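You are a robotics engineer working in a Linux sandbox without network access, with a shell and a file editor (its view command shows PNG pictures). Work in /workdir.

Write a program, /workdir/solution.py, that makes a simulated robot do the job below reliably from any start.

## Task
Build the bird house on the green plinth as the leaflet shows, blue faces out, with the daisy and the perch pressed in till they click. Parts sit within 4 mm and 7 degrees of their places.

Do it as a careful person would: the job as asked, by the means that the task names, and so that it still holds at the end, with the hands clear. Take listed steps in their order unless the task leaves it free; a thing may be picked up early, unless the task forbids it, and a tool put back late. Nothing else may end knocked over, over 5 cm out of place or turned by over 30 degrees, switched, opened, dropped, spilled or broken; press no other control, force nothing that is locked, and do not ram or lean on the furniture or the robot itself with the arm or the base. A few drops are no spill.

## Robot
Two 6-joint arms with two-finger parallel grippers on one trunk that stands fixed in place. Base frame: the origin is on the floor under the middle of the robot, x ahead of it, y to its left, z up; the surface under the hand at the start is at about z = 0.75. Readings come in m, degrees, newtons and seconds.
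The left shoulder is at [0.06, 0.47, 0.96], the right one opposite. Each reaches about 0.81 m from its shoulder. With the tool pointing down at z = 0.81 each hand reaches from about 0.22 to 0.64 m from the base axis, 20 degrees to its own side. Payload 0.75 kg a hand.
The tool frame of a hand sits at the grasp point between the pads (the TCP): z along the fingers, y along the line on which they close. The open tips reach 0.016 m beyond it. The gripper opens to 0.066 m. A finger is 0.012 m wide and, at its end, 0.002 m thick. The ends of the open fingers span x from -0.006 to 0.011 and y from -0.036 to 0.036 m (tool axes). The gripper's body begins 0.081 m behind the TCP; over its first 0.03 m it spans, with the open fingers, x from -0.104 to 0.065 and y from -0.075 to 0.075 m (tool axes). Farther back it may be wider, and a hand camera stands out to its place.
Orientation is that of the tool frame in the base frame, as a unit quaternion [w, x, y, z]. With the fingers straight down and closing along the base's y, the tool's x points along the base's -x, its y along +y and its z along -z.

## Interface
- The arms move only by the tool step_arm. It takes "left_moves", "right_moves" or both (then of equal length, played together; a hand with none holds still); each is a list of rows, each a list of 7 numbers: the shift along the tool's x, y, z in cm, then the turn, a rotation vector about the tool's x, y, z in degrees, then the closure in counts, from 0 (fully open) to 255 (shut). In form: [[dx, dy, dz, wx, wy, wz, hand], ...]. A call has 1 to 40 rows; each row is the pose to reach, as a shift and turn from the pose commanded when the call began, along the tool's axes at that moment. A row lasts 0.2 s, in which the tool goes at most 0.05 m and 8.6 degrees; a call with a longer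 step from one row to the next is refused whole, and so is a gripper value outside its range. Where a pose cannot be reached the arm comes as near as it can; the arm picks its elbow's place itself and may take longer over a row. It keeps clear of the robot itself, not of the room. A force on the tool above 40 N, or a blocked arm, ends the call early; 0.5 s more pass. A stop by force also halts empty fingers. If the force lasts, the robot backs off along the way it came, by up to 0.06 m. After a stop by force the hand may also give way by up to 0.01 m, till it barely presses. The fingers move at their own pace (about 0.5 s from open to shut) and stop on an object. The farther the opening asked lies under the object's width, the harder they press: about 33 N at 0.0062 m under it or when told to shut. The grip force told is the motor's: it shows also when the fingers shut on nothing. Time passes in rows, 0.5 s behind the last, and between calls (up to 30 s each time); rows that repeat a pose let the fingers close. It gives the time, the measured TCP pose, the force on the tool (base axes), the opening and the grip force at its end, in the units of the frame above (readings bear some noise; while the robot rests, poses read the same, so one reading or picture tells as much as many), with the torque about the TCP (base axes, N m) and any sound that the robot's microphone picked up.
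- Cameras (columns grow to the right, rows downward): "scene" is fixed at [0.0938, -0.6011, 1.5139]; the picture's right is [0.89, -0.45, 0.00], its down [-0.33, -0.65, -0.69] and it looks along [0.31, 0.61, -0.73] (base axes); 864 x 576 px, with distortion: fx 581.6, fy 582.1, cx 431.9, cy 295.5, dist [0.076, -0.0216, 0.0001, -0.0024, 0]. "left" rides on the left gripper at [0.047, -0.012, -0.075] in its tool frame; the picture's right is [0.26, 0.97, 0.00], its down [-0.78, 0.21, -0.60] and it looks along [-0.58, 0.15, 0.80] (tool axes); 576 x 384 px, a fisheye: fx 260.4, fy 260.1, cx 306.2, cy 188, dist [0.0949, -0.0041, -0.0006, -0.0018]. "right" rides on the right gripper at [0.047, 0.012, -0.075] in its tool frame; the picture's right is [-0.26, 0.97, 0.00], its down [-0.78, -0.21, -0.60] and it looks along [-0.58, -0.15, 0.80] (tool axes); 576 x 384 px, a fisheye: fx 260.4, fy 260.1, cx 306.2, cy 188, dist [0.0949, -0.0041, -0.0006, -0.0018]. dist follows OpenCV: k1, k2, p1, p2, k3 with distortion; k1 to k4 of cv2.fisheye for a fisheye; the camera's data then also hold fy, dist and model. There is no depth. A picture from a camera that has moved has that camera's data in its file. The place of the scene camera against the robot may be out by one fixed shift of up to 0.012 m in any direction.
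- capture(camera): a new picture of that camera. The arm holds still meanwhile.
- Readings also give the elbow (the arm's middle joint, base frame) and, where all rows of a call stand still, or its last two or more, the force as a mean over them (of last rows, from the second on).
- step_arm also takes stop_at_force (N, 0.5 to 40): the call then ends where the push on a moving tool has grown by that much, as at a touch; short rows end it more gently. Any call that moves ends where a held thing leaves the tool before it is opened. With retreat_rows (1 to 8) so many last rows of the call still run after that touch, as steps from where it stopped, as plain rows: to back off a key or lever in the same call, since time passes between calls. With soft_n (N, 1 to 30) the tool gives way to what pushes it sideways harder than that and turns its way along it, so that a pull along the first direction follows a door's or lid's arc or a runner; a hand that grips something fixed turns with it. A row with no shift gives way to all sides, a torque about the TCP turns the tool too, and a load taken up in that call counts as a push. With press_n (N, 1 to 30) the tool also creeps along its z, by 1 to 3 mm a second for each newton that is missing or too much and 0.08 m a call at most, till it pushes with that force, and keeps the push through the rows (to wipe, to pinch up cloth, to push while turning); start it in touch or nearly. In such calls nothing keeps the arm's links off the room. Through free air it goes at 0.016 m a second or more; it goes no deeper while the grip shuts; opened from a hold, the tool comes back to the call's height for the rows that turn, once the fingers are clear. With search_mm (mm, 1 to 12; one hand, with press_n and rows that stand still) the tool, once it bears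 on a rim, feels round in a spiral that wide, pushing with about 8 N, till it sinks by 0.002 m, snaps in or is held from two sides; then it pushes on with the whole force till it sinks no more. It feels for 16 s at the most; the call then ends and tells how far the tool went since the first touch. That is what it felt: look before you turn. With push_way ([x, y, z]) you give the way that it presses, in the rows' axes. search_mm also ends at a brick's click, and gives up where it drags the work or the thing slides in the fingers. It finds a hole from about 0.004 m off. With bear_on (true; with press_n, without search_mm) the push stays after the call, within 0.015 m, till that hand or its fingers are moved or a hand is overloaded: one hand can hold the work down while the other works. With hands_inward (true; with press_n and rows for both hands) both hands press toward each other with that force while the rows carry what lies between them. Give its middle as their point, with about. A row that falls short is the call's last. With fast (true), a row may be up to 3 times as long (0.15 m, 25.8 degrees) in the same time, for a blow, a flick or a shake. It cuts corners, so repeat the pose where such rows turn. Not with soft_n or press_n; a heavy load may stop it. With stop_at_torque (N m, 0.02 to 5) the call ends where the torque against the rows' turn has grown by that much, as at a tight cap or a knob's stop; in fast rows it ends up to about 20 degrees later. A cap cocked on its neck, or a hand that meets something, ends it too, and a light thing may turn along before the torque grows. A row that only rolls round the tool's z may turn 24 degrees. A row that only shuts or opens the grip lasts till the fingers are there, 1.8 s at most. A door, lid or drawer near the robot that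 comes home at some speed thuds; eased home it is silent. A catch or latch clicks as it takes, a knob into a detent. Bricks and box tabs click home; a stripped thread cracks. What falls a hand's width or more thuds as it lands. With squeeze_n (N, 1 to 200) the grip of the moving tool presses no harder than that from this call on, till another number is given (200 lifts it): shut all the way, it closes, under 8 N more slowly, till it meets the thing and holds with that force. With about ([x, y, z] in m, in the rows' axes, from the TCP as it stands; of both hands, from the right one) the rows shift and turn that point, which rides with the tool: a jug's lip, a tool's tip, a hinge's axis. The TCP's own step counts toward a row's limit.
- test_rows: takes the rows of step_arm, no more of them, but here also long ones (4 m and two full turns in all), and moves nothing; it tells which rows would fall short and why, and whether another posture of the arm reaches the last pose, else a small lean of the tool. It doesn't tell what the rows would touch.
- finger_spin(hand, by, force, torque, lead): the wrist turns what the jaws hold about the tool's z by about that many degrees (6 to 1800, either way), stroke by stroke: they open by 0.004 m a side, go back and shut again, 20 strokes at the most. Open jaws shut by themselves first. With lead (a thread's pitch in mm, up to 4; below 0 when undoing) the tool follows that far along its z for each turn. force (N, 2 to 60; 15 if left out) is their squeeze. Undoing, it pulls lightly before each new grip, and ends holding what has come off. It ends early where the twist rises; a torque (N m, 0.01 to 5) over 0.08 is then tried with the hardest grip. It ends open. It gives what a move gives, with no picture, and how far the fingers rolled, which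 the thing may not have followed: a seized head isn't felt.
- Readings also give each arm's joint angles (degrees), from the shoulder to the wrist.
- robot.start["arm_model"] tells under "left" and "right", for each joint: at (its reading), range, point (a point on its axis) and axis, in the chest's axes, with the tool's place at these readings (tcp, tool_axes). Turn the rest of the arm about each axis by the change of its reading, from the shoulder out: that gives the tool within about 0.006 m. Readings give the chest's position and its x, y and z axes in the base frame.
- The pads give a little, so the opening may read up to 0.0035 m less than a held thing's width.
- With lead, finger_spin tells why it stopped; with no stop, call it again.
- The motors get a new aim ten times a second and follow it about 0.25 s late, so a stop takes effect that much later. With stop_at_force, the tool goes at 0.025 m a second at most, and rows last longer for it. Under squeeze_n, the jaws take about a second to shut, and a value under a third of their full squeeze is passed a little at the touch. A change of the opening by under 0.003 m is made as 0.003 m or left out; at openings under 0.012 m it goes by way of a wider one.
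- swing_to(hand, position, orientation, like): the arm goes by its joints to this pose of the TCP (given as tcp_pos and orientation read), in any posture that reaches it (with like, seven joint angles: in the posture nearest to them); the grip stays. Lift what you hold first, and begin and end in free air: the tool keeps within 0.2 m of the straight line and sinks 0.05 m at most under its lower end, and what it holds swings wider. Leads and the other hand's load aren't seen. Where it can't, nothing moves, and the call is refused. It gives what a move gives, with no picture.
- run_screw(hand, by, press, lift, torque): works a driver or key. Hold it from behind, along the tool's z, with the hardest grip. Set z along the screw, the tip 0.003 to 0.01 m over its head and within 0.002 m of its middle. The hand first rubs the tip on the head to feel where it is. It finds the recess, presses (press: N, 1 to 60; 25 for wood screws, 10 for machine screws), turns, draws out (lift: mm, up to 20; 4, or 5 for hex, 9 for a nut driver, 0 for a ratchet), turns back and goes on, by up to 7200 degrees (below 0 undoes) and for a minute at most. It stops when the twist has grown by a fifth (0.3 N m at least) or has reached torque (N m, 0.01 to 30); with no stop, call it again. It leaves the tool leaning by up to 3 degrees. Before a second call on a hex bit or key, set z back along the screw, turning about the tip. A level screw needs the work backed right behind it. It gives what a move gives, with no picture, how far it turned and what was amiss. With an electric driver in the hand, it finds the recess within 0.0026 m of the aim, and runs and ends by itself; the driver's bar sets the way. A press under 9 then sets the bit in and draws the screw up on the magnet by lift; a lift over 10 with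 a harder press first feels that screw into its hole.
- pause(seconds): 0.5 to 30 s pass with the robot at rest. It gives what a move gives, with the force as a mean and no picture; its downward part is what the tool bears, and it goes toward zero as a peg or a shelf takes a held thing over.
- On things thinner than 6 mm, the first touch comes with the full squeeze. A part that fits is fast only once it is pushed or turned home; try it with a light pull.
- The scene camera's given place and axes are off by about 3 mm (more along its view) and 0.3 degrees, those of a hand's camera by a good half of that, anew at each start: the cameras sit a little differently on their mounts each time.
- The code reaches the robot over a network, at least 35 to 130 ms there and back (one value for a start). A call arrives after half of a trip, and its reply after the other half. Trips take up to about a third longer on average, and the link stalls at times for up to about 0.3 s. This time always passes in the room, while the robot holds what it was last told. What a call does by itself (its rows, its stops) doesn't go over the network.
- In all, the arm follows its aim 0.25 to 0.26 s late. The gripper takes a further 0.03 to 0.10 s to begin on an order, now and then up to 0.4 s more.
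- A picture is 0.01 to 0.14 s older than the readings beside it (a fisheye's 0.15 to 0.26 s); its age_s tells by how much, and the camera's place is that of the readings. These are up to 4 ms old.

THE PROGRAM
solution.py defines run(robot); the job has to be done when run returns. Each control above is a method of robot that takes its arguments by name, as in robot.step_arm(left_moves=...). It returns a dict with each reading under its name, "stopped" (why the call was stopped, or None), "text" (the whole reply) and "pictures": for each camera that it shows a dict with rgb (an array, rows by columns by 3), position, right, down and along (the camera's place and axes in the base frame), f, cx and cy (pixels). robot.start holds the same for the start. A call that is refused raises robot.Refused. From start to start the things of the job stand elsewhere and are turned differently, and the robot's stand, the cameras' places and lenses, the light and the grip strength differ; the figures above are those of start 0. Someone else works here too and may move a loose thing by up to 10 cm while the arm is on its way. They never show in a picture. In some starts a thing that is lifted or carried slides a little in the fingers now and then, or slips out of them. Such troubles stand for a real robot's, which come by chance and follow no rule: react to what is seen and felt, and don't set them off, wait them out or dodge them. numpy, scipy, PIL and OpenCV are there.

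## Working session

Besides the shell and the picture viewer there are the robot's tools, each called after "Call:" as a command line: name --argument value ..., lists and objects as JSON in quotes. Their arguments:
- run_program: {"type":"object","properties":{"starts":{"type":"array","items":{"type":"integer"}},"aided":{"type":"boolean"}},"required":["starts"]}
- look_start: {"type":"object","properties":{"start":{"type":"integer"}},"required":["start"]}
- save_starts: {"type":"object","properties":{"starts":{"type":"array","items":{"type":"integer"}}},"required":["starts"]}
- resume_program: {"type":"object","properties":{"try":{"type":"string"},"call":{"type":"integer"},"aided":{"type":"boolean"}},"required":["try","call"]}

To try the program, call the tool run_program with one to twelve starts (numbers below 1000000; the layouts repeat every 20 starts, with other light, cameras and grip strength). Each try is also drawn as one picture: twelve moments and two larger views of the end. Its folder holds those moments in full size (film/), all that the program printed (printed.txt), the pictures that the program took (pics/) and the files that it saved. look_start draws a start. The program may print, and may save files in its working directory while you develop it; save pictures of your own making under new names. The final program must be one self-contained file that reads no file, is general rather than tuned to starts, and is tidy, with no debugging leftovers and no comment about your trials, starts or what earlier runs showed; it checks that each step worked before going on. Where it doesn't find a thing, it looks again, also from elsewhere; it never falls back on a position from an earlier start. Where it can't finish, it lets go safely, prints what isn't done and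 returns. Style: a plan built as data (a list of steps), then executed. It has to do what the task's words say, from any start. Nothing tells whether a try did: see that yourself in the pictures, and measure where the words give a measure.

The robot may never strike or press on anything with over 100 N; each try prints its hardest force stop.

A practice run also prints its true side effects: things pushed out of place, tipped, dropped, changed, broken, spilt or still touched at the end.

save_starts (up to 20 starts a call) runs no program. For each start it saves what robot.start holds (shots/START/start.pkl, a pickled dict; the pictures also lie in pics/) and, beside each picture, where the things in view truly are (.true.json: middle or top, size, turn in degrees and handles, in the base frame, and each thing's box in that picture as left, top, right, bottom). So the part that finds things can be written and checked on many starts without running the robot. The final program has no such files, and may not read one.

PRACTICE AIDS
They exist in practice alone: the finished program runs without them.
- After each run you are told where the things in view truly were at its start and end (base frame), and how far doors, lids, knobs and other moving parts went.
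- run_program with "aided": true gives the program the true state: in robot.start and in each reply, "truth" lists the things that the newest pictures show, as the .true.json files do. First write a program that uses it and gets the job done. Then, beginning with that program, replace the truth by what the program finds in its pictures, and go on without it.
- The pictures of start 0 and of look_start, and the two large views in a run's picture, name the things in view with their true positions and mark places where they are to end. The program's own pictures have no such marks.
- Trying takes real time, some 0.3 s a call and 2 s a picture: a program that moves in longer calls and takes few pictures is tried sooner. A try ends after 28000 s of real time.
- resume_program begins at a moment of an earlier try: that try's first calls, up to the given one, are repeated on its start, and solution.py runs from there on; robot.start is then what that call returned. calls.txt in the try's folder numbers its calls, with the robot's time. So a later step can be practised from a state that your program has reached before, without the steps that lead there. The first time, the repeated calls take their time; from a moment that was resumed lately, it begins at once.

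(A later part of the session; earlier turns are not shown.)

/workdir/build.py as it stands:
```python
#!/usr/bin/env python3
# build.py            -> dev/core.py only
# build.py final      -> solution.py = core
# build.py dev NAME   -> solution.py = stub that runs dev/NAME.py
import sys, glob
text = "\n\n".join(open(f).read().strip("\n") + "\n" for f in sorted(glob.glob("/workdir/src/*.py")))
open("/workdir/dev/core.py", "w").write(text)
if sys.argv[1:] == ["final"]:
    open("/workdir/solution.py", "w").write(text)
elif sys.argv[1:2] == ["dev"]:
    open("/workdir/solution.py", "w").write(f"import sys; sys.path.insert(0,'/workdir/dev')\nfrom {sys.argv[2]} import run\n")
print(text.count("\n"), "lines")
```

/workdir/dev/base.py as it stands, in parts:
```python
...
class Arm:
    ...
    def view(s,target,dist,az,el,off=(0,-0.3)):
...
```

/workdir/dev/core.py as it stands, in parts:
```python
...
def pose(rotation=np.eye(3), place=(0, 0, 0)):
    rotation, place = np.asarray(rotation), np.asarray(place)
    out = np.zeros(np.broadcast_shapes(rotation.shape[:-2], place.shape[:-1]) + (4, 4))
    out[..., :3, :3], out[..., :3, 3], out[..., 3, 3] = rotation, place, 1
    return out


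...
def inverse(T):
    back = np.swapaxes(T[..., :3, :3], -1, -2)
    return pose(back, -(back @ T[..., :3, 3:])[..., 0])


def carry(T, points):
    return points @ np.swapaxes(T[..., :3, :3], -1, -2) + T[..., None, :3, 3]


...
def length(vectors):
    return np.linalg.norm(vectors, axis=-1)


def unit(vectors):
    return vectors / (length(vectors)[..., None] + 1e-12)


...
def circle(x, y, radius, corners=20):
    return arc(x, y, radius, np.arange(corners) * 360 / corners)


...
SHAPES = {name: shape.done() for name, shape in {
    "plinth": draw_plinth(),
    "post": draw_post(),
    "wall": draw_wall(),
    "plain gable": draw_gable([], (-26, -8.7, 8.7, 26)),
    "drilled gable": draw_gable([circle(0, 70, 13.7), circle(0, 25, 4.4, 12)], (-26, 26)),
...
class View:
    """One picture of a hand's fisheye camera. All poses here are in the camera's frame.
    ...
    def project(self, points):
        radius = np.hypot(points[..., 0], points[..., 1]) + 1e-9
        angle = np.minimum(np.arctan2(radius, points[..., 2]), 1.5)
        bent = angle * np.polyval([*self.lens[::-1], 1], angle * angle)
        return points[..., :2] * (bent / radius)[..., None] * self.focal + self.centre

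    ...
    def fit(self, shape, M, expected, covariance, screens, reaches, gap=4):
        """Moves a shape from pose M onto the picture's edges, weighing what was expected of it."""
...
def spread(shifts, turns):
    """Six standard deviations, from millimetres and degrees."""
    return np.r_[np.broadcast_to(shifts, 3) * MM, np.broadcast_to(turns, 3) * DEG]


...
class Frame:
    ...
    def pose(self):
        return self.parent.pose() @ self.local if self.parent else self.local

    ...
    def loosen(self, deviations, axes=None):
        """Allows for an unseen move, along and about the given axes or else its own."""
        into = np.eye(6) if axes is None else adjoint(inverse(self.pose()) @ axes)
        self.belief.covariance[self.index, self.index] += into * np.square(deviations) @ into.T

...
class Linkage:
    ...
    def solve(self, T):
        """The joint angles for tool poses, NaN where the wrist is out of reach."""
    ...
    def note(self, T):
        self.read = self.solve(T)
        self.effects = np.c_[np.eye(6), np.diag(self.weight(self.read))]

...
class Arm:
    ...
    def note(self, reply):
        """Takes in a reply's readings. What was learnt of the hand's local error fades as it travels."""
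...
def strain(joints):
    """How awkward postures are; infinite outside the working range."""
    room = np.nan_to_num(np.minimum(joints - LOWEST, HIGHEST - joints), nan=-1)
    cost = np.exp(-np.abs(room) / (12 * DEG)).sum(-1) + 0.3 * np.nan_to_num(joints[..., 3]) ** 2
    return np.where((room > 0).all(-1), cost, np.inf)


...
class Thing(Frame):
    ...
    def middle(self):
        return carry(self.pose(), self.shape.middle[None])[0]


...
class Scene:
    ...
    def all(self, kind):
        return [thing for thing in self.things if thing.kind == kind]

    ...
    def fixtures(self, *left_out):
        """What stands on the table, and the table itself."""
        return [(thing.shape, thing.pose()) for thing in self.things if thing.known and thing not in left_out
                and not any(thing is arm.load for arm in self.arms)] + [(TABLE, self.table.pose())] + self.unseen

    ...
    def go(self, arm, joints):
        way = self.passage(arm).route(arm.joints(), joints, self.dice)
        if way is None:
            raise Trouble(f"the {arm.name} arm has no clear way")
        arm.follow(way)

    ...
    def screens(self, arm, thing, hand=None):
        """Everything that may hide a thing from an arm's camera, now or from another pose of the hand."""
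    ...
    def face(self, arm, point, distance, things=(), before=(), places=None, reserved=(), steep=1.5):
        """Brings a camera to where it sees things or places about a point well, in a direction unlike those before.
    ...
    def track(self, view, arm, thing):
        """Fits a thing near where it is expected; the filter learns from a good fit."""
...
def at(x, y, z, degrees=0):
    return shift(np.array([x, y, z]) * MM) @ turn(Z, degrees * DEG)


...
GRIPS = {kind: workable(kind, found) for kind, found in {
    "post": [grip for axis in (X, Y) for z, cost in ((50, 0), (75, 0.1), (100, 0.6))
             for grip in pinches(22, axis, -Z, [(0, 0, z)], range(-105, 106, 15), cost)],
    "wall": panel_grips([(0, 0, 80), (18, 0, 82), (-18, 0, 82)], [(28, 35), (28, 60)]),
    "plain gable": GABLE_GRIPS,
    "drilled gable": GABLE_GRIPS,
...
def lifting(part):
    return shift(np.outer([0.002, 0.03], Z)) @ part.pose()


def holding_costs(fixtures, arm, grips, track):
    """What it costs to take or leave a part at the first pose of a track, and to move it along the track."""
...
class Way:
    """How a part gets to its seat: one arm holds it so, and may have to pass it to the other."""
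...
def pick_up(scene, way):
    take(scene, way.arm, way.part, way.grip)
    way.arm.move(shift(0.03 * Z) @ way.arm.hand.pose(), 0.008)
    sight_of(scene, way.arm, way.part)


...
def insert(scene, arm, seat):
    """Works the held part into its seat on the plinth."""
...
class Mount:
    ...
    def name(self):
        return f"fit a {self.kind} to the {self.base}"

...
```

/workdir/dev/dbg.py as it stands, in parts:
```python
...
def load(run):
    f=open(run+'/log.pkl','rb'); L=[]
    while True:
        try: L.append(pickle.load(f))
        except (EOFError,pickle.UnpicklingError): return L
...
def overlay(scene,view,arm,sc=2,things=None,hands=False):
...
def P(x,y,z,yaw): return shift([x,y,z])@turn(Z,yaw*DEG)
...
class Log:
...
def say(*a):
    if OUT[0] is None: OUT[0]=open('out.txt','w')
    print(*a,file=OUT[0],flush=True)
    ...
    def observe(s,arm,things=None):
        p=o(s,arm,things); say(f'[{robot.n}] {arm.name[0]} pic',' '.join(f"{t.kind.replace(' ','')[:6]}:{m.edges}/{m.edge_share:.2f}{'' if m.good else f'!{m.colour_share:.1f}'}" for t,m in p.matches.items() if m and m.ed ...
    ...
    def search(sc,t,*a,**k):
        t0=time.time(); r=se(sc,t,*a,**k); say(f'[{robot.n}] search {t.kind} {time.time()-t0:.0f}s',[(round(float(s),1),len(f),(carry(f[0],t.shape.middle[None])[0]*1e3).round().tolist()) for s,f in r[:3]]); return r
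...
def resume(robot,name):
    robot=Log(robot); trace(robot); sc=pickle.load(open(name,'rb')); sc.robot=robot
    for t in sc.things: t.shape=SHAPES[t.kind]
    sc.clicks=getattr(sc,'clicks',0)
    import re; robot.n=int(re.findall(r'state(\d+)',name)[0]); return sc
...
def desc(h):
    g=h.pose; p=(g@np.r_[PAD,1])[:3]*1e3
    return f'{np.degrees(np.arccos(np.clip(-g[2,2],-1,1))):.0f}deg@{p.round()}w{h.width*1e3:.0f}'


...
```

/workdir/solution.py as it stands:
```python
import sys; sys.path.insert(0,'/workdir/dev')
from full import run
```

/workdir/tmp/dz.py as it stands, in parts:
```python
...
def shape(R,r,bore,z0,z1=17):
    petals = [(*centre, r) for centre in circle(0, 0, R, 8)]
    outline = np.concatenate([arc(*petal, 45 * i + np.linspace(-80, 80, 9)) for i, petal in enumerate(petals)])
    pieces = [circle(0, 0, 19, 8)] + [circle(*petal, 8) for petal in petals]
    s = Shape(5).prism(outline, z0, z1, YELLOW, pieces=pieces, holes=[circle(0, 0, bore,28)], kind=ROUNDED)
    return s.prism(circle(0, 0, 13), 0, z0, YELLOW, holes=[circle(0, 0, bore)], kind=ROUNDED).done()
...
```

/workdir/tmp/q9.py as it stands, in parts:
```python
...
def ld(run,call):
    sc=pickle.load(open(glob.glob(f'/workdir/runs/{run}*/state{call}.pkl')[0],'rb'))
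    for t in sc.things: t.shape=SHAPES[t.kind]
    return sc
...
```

```bash
cd /workdir && f(){ python3 - "$@" <<'P'
import sys,re
f,a,b,k=sys.argv[1:5]; n=0
for l in open(f'/workdir/runs/{f}/out.txt'):
    m=re.search(r'\[(\d+)\]',l); n=int(m[1]) if m else n
    if int(a)<=n<=int(b) and 'TRUTH' not in l:
        if ' pic' in l: w=l.split(); l=' '.join([w[1]]+[x for x in w[3:] if re.match(k,x)]); print('   ',l,end=''); continue
        print(re.sub(r' +',' ',l.rstrip())[:150])
P
}; declare -f f > tmp/f.sh; f 039_start41 824 1010 fence
```

```text
    r[824] seen [-0.1 -0.2 -4.8][0.1 0.1 -0.6] slip [-0.6 -0.4 0.1][-0.1 0.6 -0. ] plinth [3.6 0.9 1.4] [0.2 0.31 1.23]mm [0.42 0.08 0.18]deg
 final 0.2mm 0.1deg
=== [824] 1409s step 12 fit a fence to the plinth
 [824] 1410s way_from_table (0s) 1.6 right 20deg@[24. 0. 46.]w6 > None
    r fence:143/0.83 fence:73/0.90    r fence:174/0.78 fence:88/0.89    r fence:144/0.82 fence:156/0.85    1430s [841] 1430s way_from_hand (0s) 1.4 right 19deg@[24. 0. 45.]w6 > None
    l fence:85/0.86    r fence:155/0.82[849] seen slip [-0.2 -0.2 0.6][ 0.2 0.1 -0.1] plinth [-0.4 -0.3 0.4]
[851] hover [-1 1] [3.7 -2.2 4.8][-12. -5.1 0.2]
[859] enter [-0.6 1.8 -13.7][0.4 -0.2 0. ]
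    l fence:26/0.70    r fence:129/0.84[863] seen [1.6 0.7 -11.1][0.5 1.6 -0.1] slip [-0.1 0.3 -1. ][ 0.1 1.9 -0.2] plinth [ 2.3 -1.4 0.5]
[868] push_home [1.8 -1.3 -17.7][-0.4 -0. -0. ]
    l fence:21/0.74    r fence:125/0.30!0.9[872] seen [0.4 -0.1 -17.1][0.2 1. -0.6] slip [ 0. -0.1 0.3][-0.5 1.1 0.1] plinth [-1. 0.6 0.5]
[876] hover [ 1 -1] [-3. 2.2 2.9][12. 5.2 0.1]
[885] enter [1.8 -0.5 -13.3][-0. -0.1 0.1]
    l fence:19/0.74    r fence:138/0.79[889] seen [2.6 0.7 -13.7][0.3 0.7 0.6] slip [-0. 0.1 -0.2][-0.2 0.8 0. ] plinth [ 1.1 -0.6 -0.5]
[894] push_home [1.8 -0.7 -18.1][-0.2 0.2 0.2]
    l    r fence:139/0.78[898] seen [1.5 -0.2 -18.1][0.1 0.6 0. ] slip [ 0. -0.1 -0.1][-0.3 0.5 0.1] plinth [ 0.2 0.2 -0. ]
[902] hover [-1 1] [3. -2.1 4.3][-11.9 -5.2 0.2]
[911] enter [1.5 1.7 -6.4][0.2 -0.3 -0.2]
    l    r fence:135/0.83[915] seen [1. 0.7 -5.1][-0.2 1.2 0.2] slip [-0.3 0.1 -0.1][ 0.5 1.4 -0.5] plinth [ 0.5 -0.6 0.3]
[922] push_home [1.2 0.5 -18.1][0.2 -0.2 0.1]
    l    r fence:129/0.81[926] seen [0.7 0.4 -17.2][0.2 0.3 0.3] slip [ 0. 0. -0.][ 0.1 0.5 -0. ] plinth [ 0.1 -0.1 0. ]
    l fence:38/0.84    r fence:129/0.84[931] seen [-0.6 0.2 -15.8][-0. 0.6 -0.1] slip [ 0.1 0. -0.2][0.1 0.3 0.2] plinth [-1.4 0.4 0.1]
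[935] hover [ 1 -1] [-2.5 1.4 4.1][11.8 4.8 0.1]
[942] enter [0.9 -1.3 -12.2][-0.5 0. -0.1]
    l fence:42/0.82    r fence:132/0.81[946] seen [0.4 -0.5 -12.7][0. 0.2 0. ] slip [-0. -0.1 0.1][-0.4 0.4 0. ] plinth [-0.3 0.3 -0.1]
[951] push_home [0. -1.1 -17.8][-0.2 0. -0.2]
    l fence:37/0.78    r fence:137/0.77[955] seen [-0.4 -0.4 -17.6][0. 0.4 -0.1] slip [ 0. -0. -0.1][-0.3 0.6 -0. ] plinth [-0.1 0.3 -0.1]
[958] hover [-1 1] [3.1 -1.6 3.3][-12.2 -4.9 -0.1]
[967] enter [0.1 0.4 -9.2][-0.3 -0. -0.1]
    l fence:43/0.84    r fence:135/0.77[971] seen [-0.5 0.3 -7.6][-0.6 1.9 -0.1] slip [-0.3 0.1 -0.1][ 0.4 1.9 -0.1] plinth [ 0.3 -0.2 0.2]
[977] push_home [-0. -0.7 -17.9][-0.4 0.1 -0.1]
    l fence:37/0.86    r fence:144/0.78[981] seen [-0.2 -0.1 -17. ][0.2 0.5 -0.1] slip [ 0. -0.1 -0.3][-0.6 0.4 -0. ] plinth [ 0.2 0.2 -0. ]
[984] hover [ 1 -1] [-3. 1.5 4.7][12. 5.1 -0. ]
[993] enter [0.8 0.1 -15.6][-0. 0.3 0.1]
    l fence:38/0.87    r fence:141/0.77[997] seen [-0.1 0.8 -16.3][-0.2 1.3 0.2] slip [-0. 0.1 0.3][0.3 1.1 0.1] plinth [-0.2 0.1 -0.1]
[1002] push_home [0.3 -0.3 -18.4][-0.2 0.3 -0.1]
    l fence:37/0.89    r fence:143/0.78[1006] seen [-0.3 0. -17.6][-0. 0.9 -0.2] slip [ 0.1 -0. -0.5][-0.2 0.7 0.1] plinth [ 0. 0.1 -0. ]
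    l fence:27/0.89
```

```bash
cd /workdir && cat > tmp/tr.py <<'E'
import sys,glob; sys.path.insert(0,'dev')
from dbg import *
# tr.py RUN BASE FROM TO name.. : truth centres in the true plinth frame
L=load(glob.glob(f'runs/{sys.argv[1]}*')[0]); base=int(sys.argv[2]); pl=None; old=None
for i,(n,kw,r) in enumerate(L):
    T=r.get('truth') or []
    for t in T:
        if 'plinth' in t['name']: pl=P(*t['centre'][:2],.75,t['yaw'])
    if int(sys.argv[3])<=i+base<=int(sys.argv[4]) and n=='capture':
        s=[(t['name'].split()[0],(carry(inverse(pl),np.array([t['centre']]))[0]*1e3).round().astype(int).tolist(),t.get('tilt')) for t in T if any(k in t['name'] for k in sys.argv[5:]) and 'centre' in t]
        if s and s!=old: print(i+base,*s,sep=' '); old=s
E
python3 tmp/tr.py 039_start41 0 860 1060 fence | sed "s/'//g" | cut -c1-120; grep -A3 'step 13' runs/039_start41/out.txt | head -0; grep 'final' runs/039_start41/out.txt | tr '\n' ' '
```

```text
861 (picket, [218, -355, 42], 0) (picket, [-56, -72, 41], 2)
863 (picket, [218, -355, 42], 0) (picket, [-57, -71, 41], 2)
870 (picket, [218, -355, 42], 0) (picket, [-56, -71, 35], 0)
887 (picket, [218, -355, 42], 0) (picket, [-57, -71, 39], 0)
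889 (picket, [218, -355, 42], 0) (picket, [-57, -71, 40], 0)
896 (picket, [218, -355, 42], 0) (picket, [-56, -71, 35], 0)
913 (picket, [217, -356, 42], 0) (picket, [-56, -73, 48], 2)
924 (picket, [217, -355, 42], 0) (picket, [-55, -71, 35], 0)
926 (picket, [217, -355, 42], 0) (picket, [-55, -71, 36], 0)
931 (picket, [217, -355, 42], 0) (picket, [-55, -71, 37], 0)
944 (picket, [217, -356, 42], 0) (picket, [-55, -71, 40], 0)
946 (picket, [217, -356, 42], 0) (picket, [-56, -71, 40], 0)
953 (picket, [217, -356, 42], 0) (picket, [-56, -71, 35], 0)
969 (picket, [217, -356, 42], 0) (picket, [-55, -71, 44], 2)
979 (picket, [217, -356, 42], 0) (picket, [-55, -71, 35], 0)
995 (picket, [217, -356, 42], 0) (picket, [-56, -72, 37], 1)
1004 (picket, [217, -356, 42], 0) (picket, [-56, -71, 35], 1)
1006 (picket, [217, -356, 42], 0) (picket, [-55, -71, 35], 1)
1025 (picket, [210, -359, 42], 0) (picket, [-56, -71, 49], 1)
1039 (picket, [210, -359, 42], 0) (picket, [-57, -70, 35], 1)
1046 (picket, [210, -359, 42], 0) (picket, [-57, -70, 35], 0)
  final 0.2mm 0.3deg    final 0.3mm 0.3deg    final 0.2mm 0.4deg    final 0.3mm 0.1deg    final 0.6mm 0.1deg    final 0.6mm 0.1deg    final 0.8mm 0.2deg    final 1.5mm 0.7deg    final 0.6mm 1.9deg    final 0.2mm 0.1deg    final 1.2mm 0.3deg    final 1.8mm 0.2deg    final 1.1mm 0.3deg  
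```

```bash
cd /workdir && cat > tmp/q10.py <<'E'
import sys; sys.path.insert(0,'tmp')
from q9 import *
L=load('runs/037_start0'); out=[]
for st,calls in ((786,(786,791)),(843,(843,848))):
  sc=ld('037',st); part=[a.load for a in sc.arms if a.load][0]
  for i in range(st-768,calls[1]-768+1):
    n,kw,r=L[i]
    if i>st-768 and 'left_tcp_pos' in r and n!='capture':
        for a in sc.arms: a.note(r)
    if i+768 in calls:
        a=[a for a in sc.arms if a.name==kw['camera']][0]; v=View(r['pictures'][a.name],a.cast); part.loosen(spread(2,2)); m=sc.track(v,a,part); print(m.edges,m.edge_share)
        im=overlay(sc,v,a,4,[part]); c=v.project(carry(inverse(a.camera.pose()),part.middle()[None]))[0]*4
        out.append(cv2.getRectSubPix(im,(700,600),tuple(c)))
cv2.imwrite('tmp/a.jpg',np.vstack([np.hstack(out[:2]),np.hstack(out[2:])]))
E
python3 tmp/q10.py
```

```text
141 0.8644947746083895
118 0.7394078600392118
76 0.9116509837801277
126 0.8760058385844981
```

View /workdir/tmp/a.jpg

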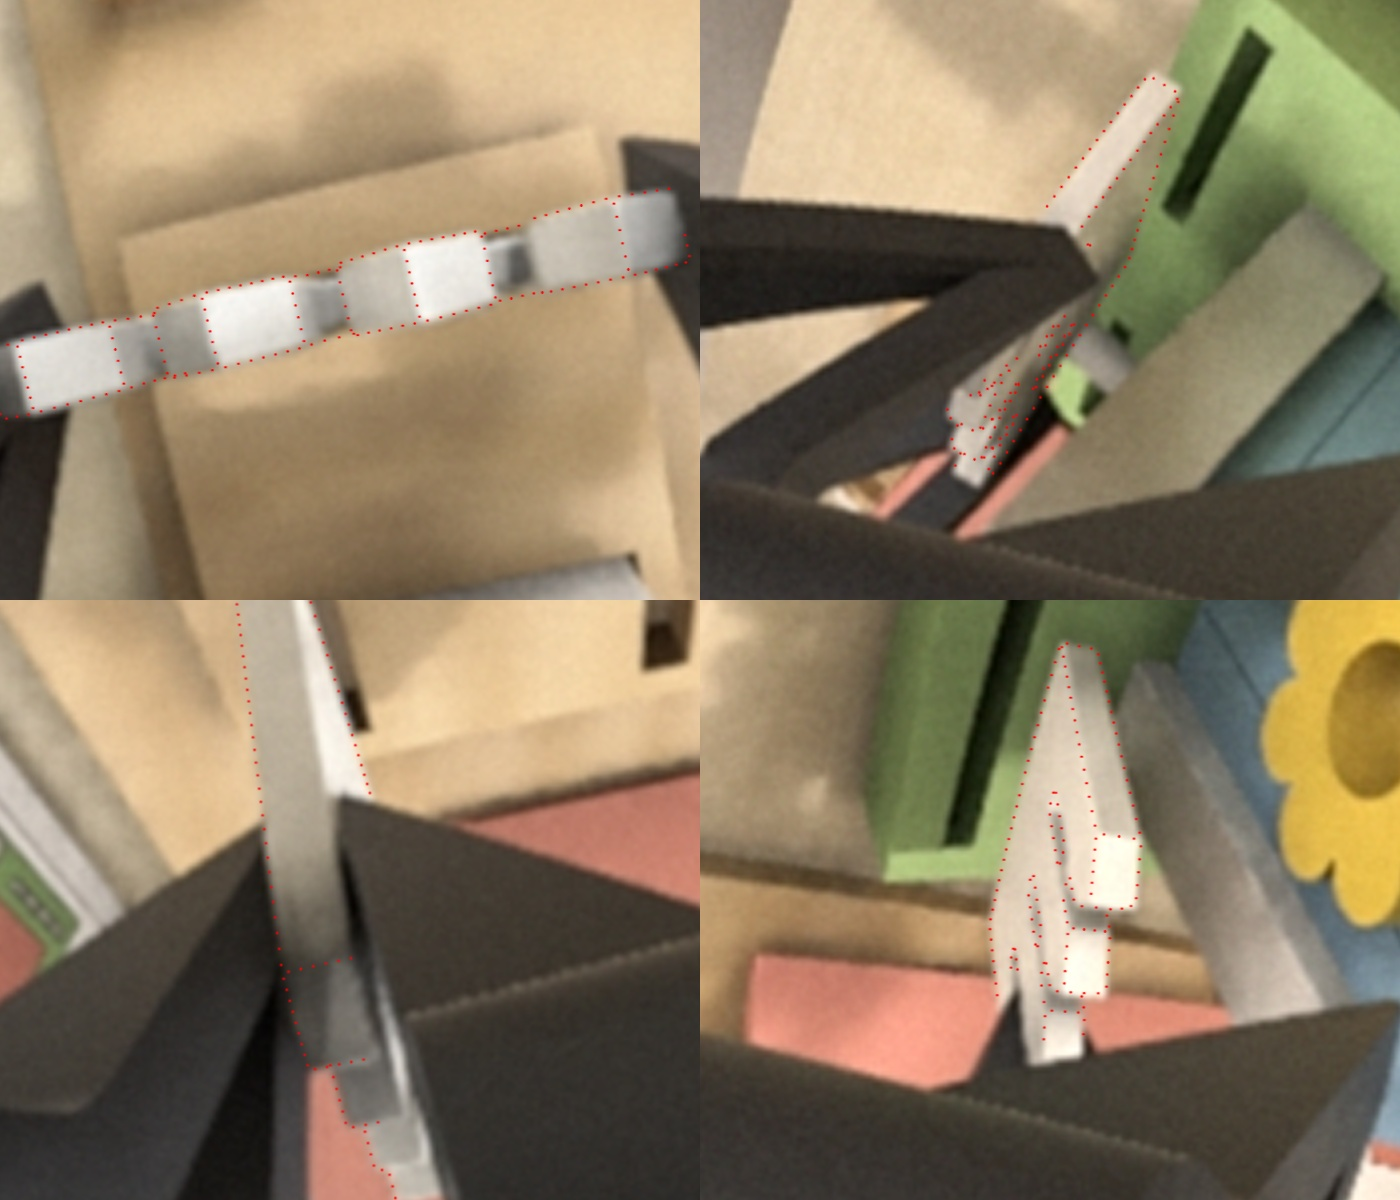

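```bash
cd /workdir && cat > dev/exp15.py <<'E'
from dbg import *
def run(robot):
    sc=resume(robot,'/workdir/runs/038_start2/state86.pkl'); robot=sc.robot; L,R=sc.arms
    part=sc.all('fence')[0]; G=GRIPS['fence']; c=holding_costs(sc.fixtures(part),R,G,lifting(part))+5*(np.abs(G.pose[...,0,3])<.02)+G.cost
    i=np.unravel_index(c.argmin(),c.shape); pick_up(sc,Way(0,part,R,G[i])); say(desc(G[i]))
    best=None
    for yaw in (0,180):
        q=R.linkage.solve(at(400,0,900,yaw)@inverse(part.local))
        if np.isfinite(strain(q)): best=q
    sc.go(R,best); out=[]; before=[]
    spots=part.shape.spots[np.abs(part.shape.spot_normals[:,1])>.9]
    for k in range(6):
        pl=carry(part.pose(),spots); pl=pl[pl[:,1]>np.median(pl[:,1])]
        before=[unit(np.array([1.,0,0])),unit(np.array([-1.,0,0])),-Z]+before[3:]
        before.append(sc.face(L,part.middle(),.12,[part],before,pl,steep=0))
        part.loosen(spread(1,1)); p=sc.observe(L); out.append((p.view.picture,p.view.cast,inverse(L.camera.pose())@part.pose(),sc.screens(L,part)))
    pickle.dump(out,open('views.pkl','wb'))
E
./build.py dev exp15
```

```text
2251 lines
```

Call:
resume_program --try "038_start2" --call 86 --aided true

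```text
start 2: the program ran to its end; ended at 290 s after 35 calls; force stops 0; side effects: house fence0 is still touched; picture: runs/040_start2/film.png
truly, at the start (base frame, m): bird house plinth middle [0.402, 0.054, 0.763], turned 110.0 degrees; grooved post middle [0.368, 0.31, 0.82], turned -79.0 degrees; grooved post middle [0.447, 0.325, 0.82], turned 11.0 degrees; grooved post middle [0.38, 0.246, 0.82], turned -79.0 degrees; grooved post middle [0.459, 0.261, 0.82], turned -169.0 degrees; side wall middle [0.314, 0.422, 0.81], turned -79.0 degrees; side wall middle [0.361, 0.431, 0.81], turned -79.0 degrees; drilled gable middle [0.412, 0.44, 0.841], turned -79.0 degrees; plain gable middle [0.456, 0.449, 0.841], turned -79.0 degrees; picket fence middle [0.42, -0.335, 0.792], turned -90.0 degrees; picket fence middle [0.473, -0.335, 0.792], turned -90.0 degrees; pitched roof middle [0.435, -0.175, 0.809], turned -90.0 degrees; daisy ring middle [0.347, -0.287, 0.767], turned -90.0 degrees; perch peg middle [0.53, -0.392, 0.758], turned 141.0 degrees; parts board middle [0.415, -0.235, 0.761], turned -90.0 degrees; leaflet middle [0.649, -0.184, 0.883], turned -91.0 degrees
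truly, at the end (base frame, m): bird house plinth middle [0.402, 0.054, 0.763], turned 110.0 degrees; grooved post middle [0.368, 0.31, 0.82], turned -79.0 degrees; grooved post middle [0.447, 0.325, 0.82], turned 11.0 degrees; grooved post middle [0.38, 0.246, 0.82], turned -79.0 degrees; grooved post middle [0.459, 0.261, 0.82], turned -169.0 degrees; side wall middle [0.314, 0.422, 0.81], turned -79.0 degrees; side wall middle [0.361, 0.431, 0.81], turned -79.0 degrees; drilled gable middle [0.412, 0.44, 0.841], turned -79.0 degrees; plain gable middle [0.456, 0.449, 0.841], turned -79.0 degrees; picket fence middle [0.397, 0.002, 0.93], turned 0.0 degrees; picket fence middle [0.473, -0.335, 0.792], turned -90.0 degrees; pitched roof middle [0.435, -0.175, 0.809], turned -90.0 degrees; daisy ring middle [0.347, -0.287, 0.767], turned -90.0 degrees; perch peg middle [0.53, -0.392, 0.758], turned 141.0 degrees; parts board middle [0.415, -0.235, 0.761], turned -90.0 degrees; leaflet middle [0.649, -0.184, 0.883], turned -91.0 degrees
truly, parts that move: thirty second key slides from 0 (shut) to 2 (open) mm: -0 at the start, -0 to -0 on the way, -0 at the end; sixty second key slides from 0 (shut) to 2 (open) mm: -0 at the start, -0 to -0 on the way, -0 at the end
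```

```bash
cd /workdir && cat > tmp/q11.py <<'E'
import sys,glob; sys.path.insert(0,'dev')
from dbg import *
V=pickle.load(open(glob.glob('runs/040*/views.pkl')[0],'rb')); out=[]; sh=SHAPES['fence']
for pic,cast,M,scr in V:
    v=View(pic,cast); m=v.fit(sh,M,M,np.diag(spread(3,3)**2),scr,(4,3,2,2),2); M=m.pose; eye=inverse(M)[:3,3]; print(m.edges,round(m.edge_share,2),(eye*1e3).round())
    y=np.sign(eye[1])*3; s=7; xs=np.arange(-36,36,1/s); zs=np.arange(64,-6,-1/s); g=np.stack([*np.meshgrid(xs,zs)],-1); Pn=np.stack([g[...,0],np.full(g.shape[:2],y),g[...,1]],-1)*1e-3
    im=cv2.remap(np.uint8(v.rgb[...,::-1]),np.float32(v.project(carry(M,Pn.reshape(-1,3))).reshape(g.shape)),None,cv2.INTER_CUBIC)
    for a,b in zip(sh.start,sh.end):
        if abs(a[1]*1e3-y)<.1 and abs(b[1]*1e3-y)<.1:
            for p in np.linspace(a,b,int(length(a-b)*500)+2): cv2.circle(im,(int((p[0]*1e3+36)*s),int((64-p[2]*1e3)*s)),1,(0,0,255),-1)
    out.append(im)
cv2.imwrite('tmp/a.jpg',np.vstack([np.hstack(out[:3]),np.hstack(out[3:])]))
E
python3 tmp/q11.py
```

```text
326 0.79 [  0. 134. 125.]
402 0.82 [ 64.  91. 119.]
217 0.93 [-147.  137.  118.]
371 0.81 [ 58. 126.  11.]
289 0.86 [-40. 166.  34.]
90 0.86 [-191.   95.  223.]
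```

View /workdir/tmp/a.jpg

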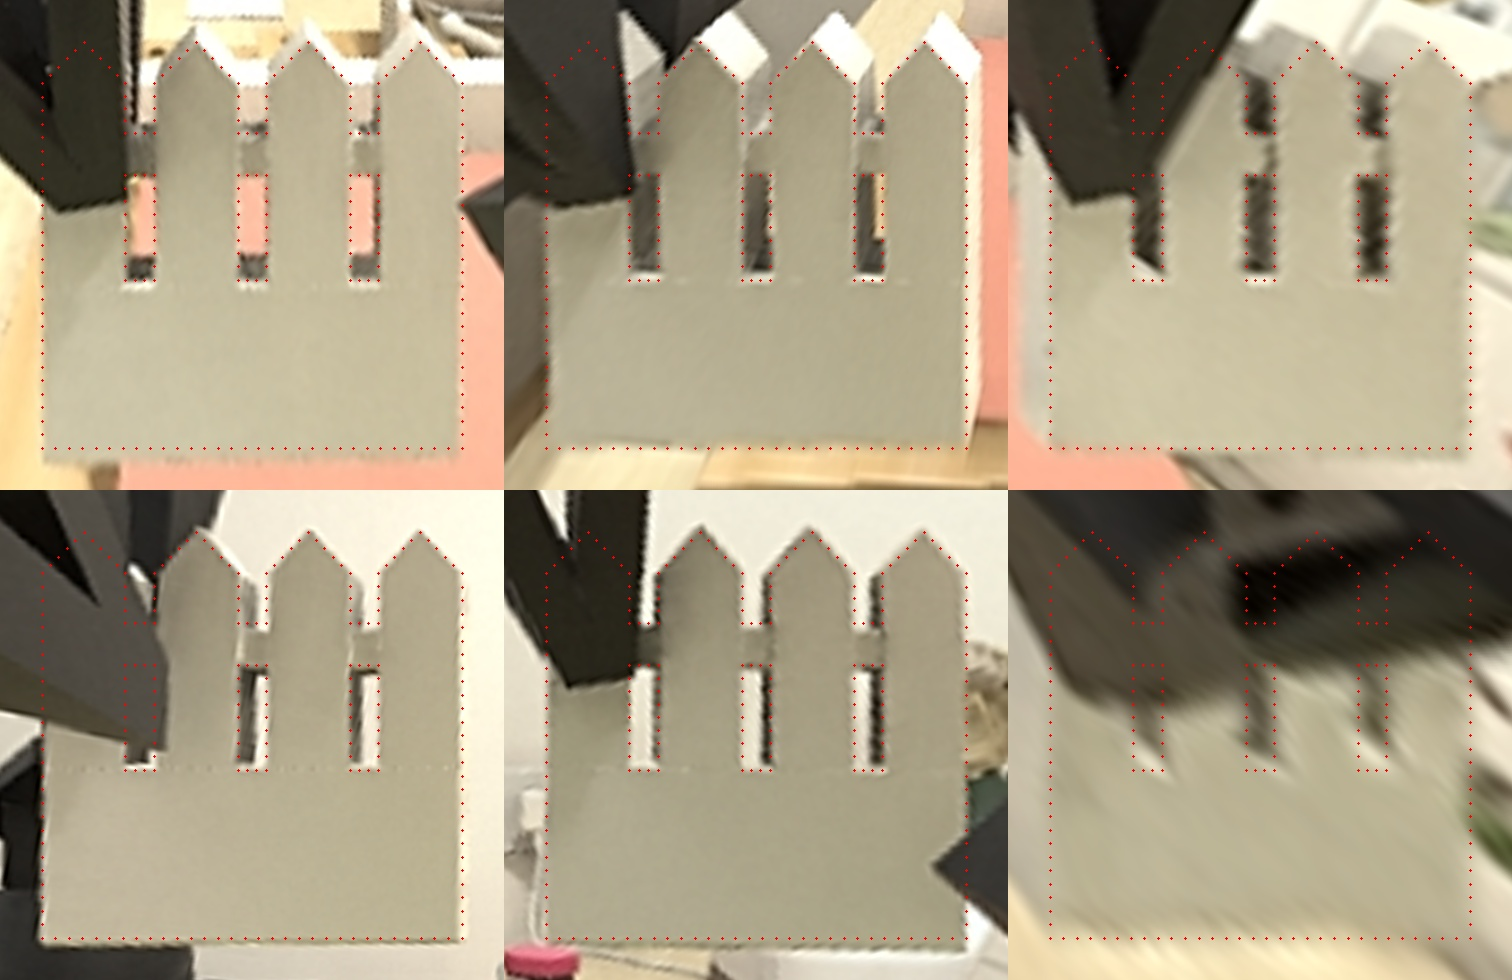

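```bash
cd /workdir && wc -l src/* && ls runs | tail -20
```

```text
    34 src/00_head.py
    69 src/10_geometry.py
   258 src/20_shapes.py
   242 src/30_vision.py
    75 src/40_belief.py
   110 src/50_linkage.py
   141 src/60_arm.py
    91 src/65_planning.py
   175 src/70_scene.py
   131 src/72_search.py
    76 src/74_survey.py
   194 src/76_grips.py
    62 src/78_handling.py
    84 src/79_plinth.py
   204 src/80_fitting.py
    86 src/82_pressing.py
    76 src/85_recovery.py
   109 src/90_plan.py
  2217 total
029_start0
030_start0
031_start0
032_start0
033_start0
034_start0
035_start0
036_start0
037_start0
038_start17
038_start2
038_start3
038_start4
039_start20
039_start22
039_start23
039_start24
039_start37
039_start41
040_start2
```

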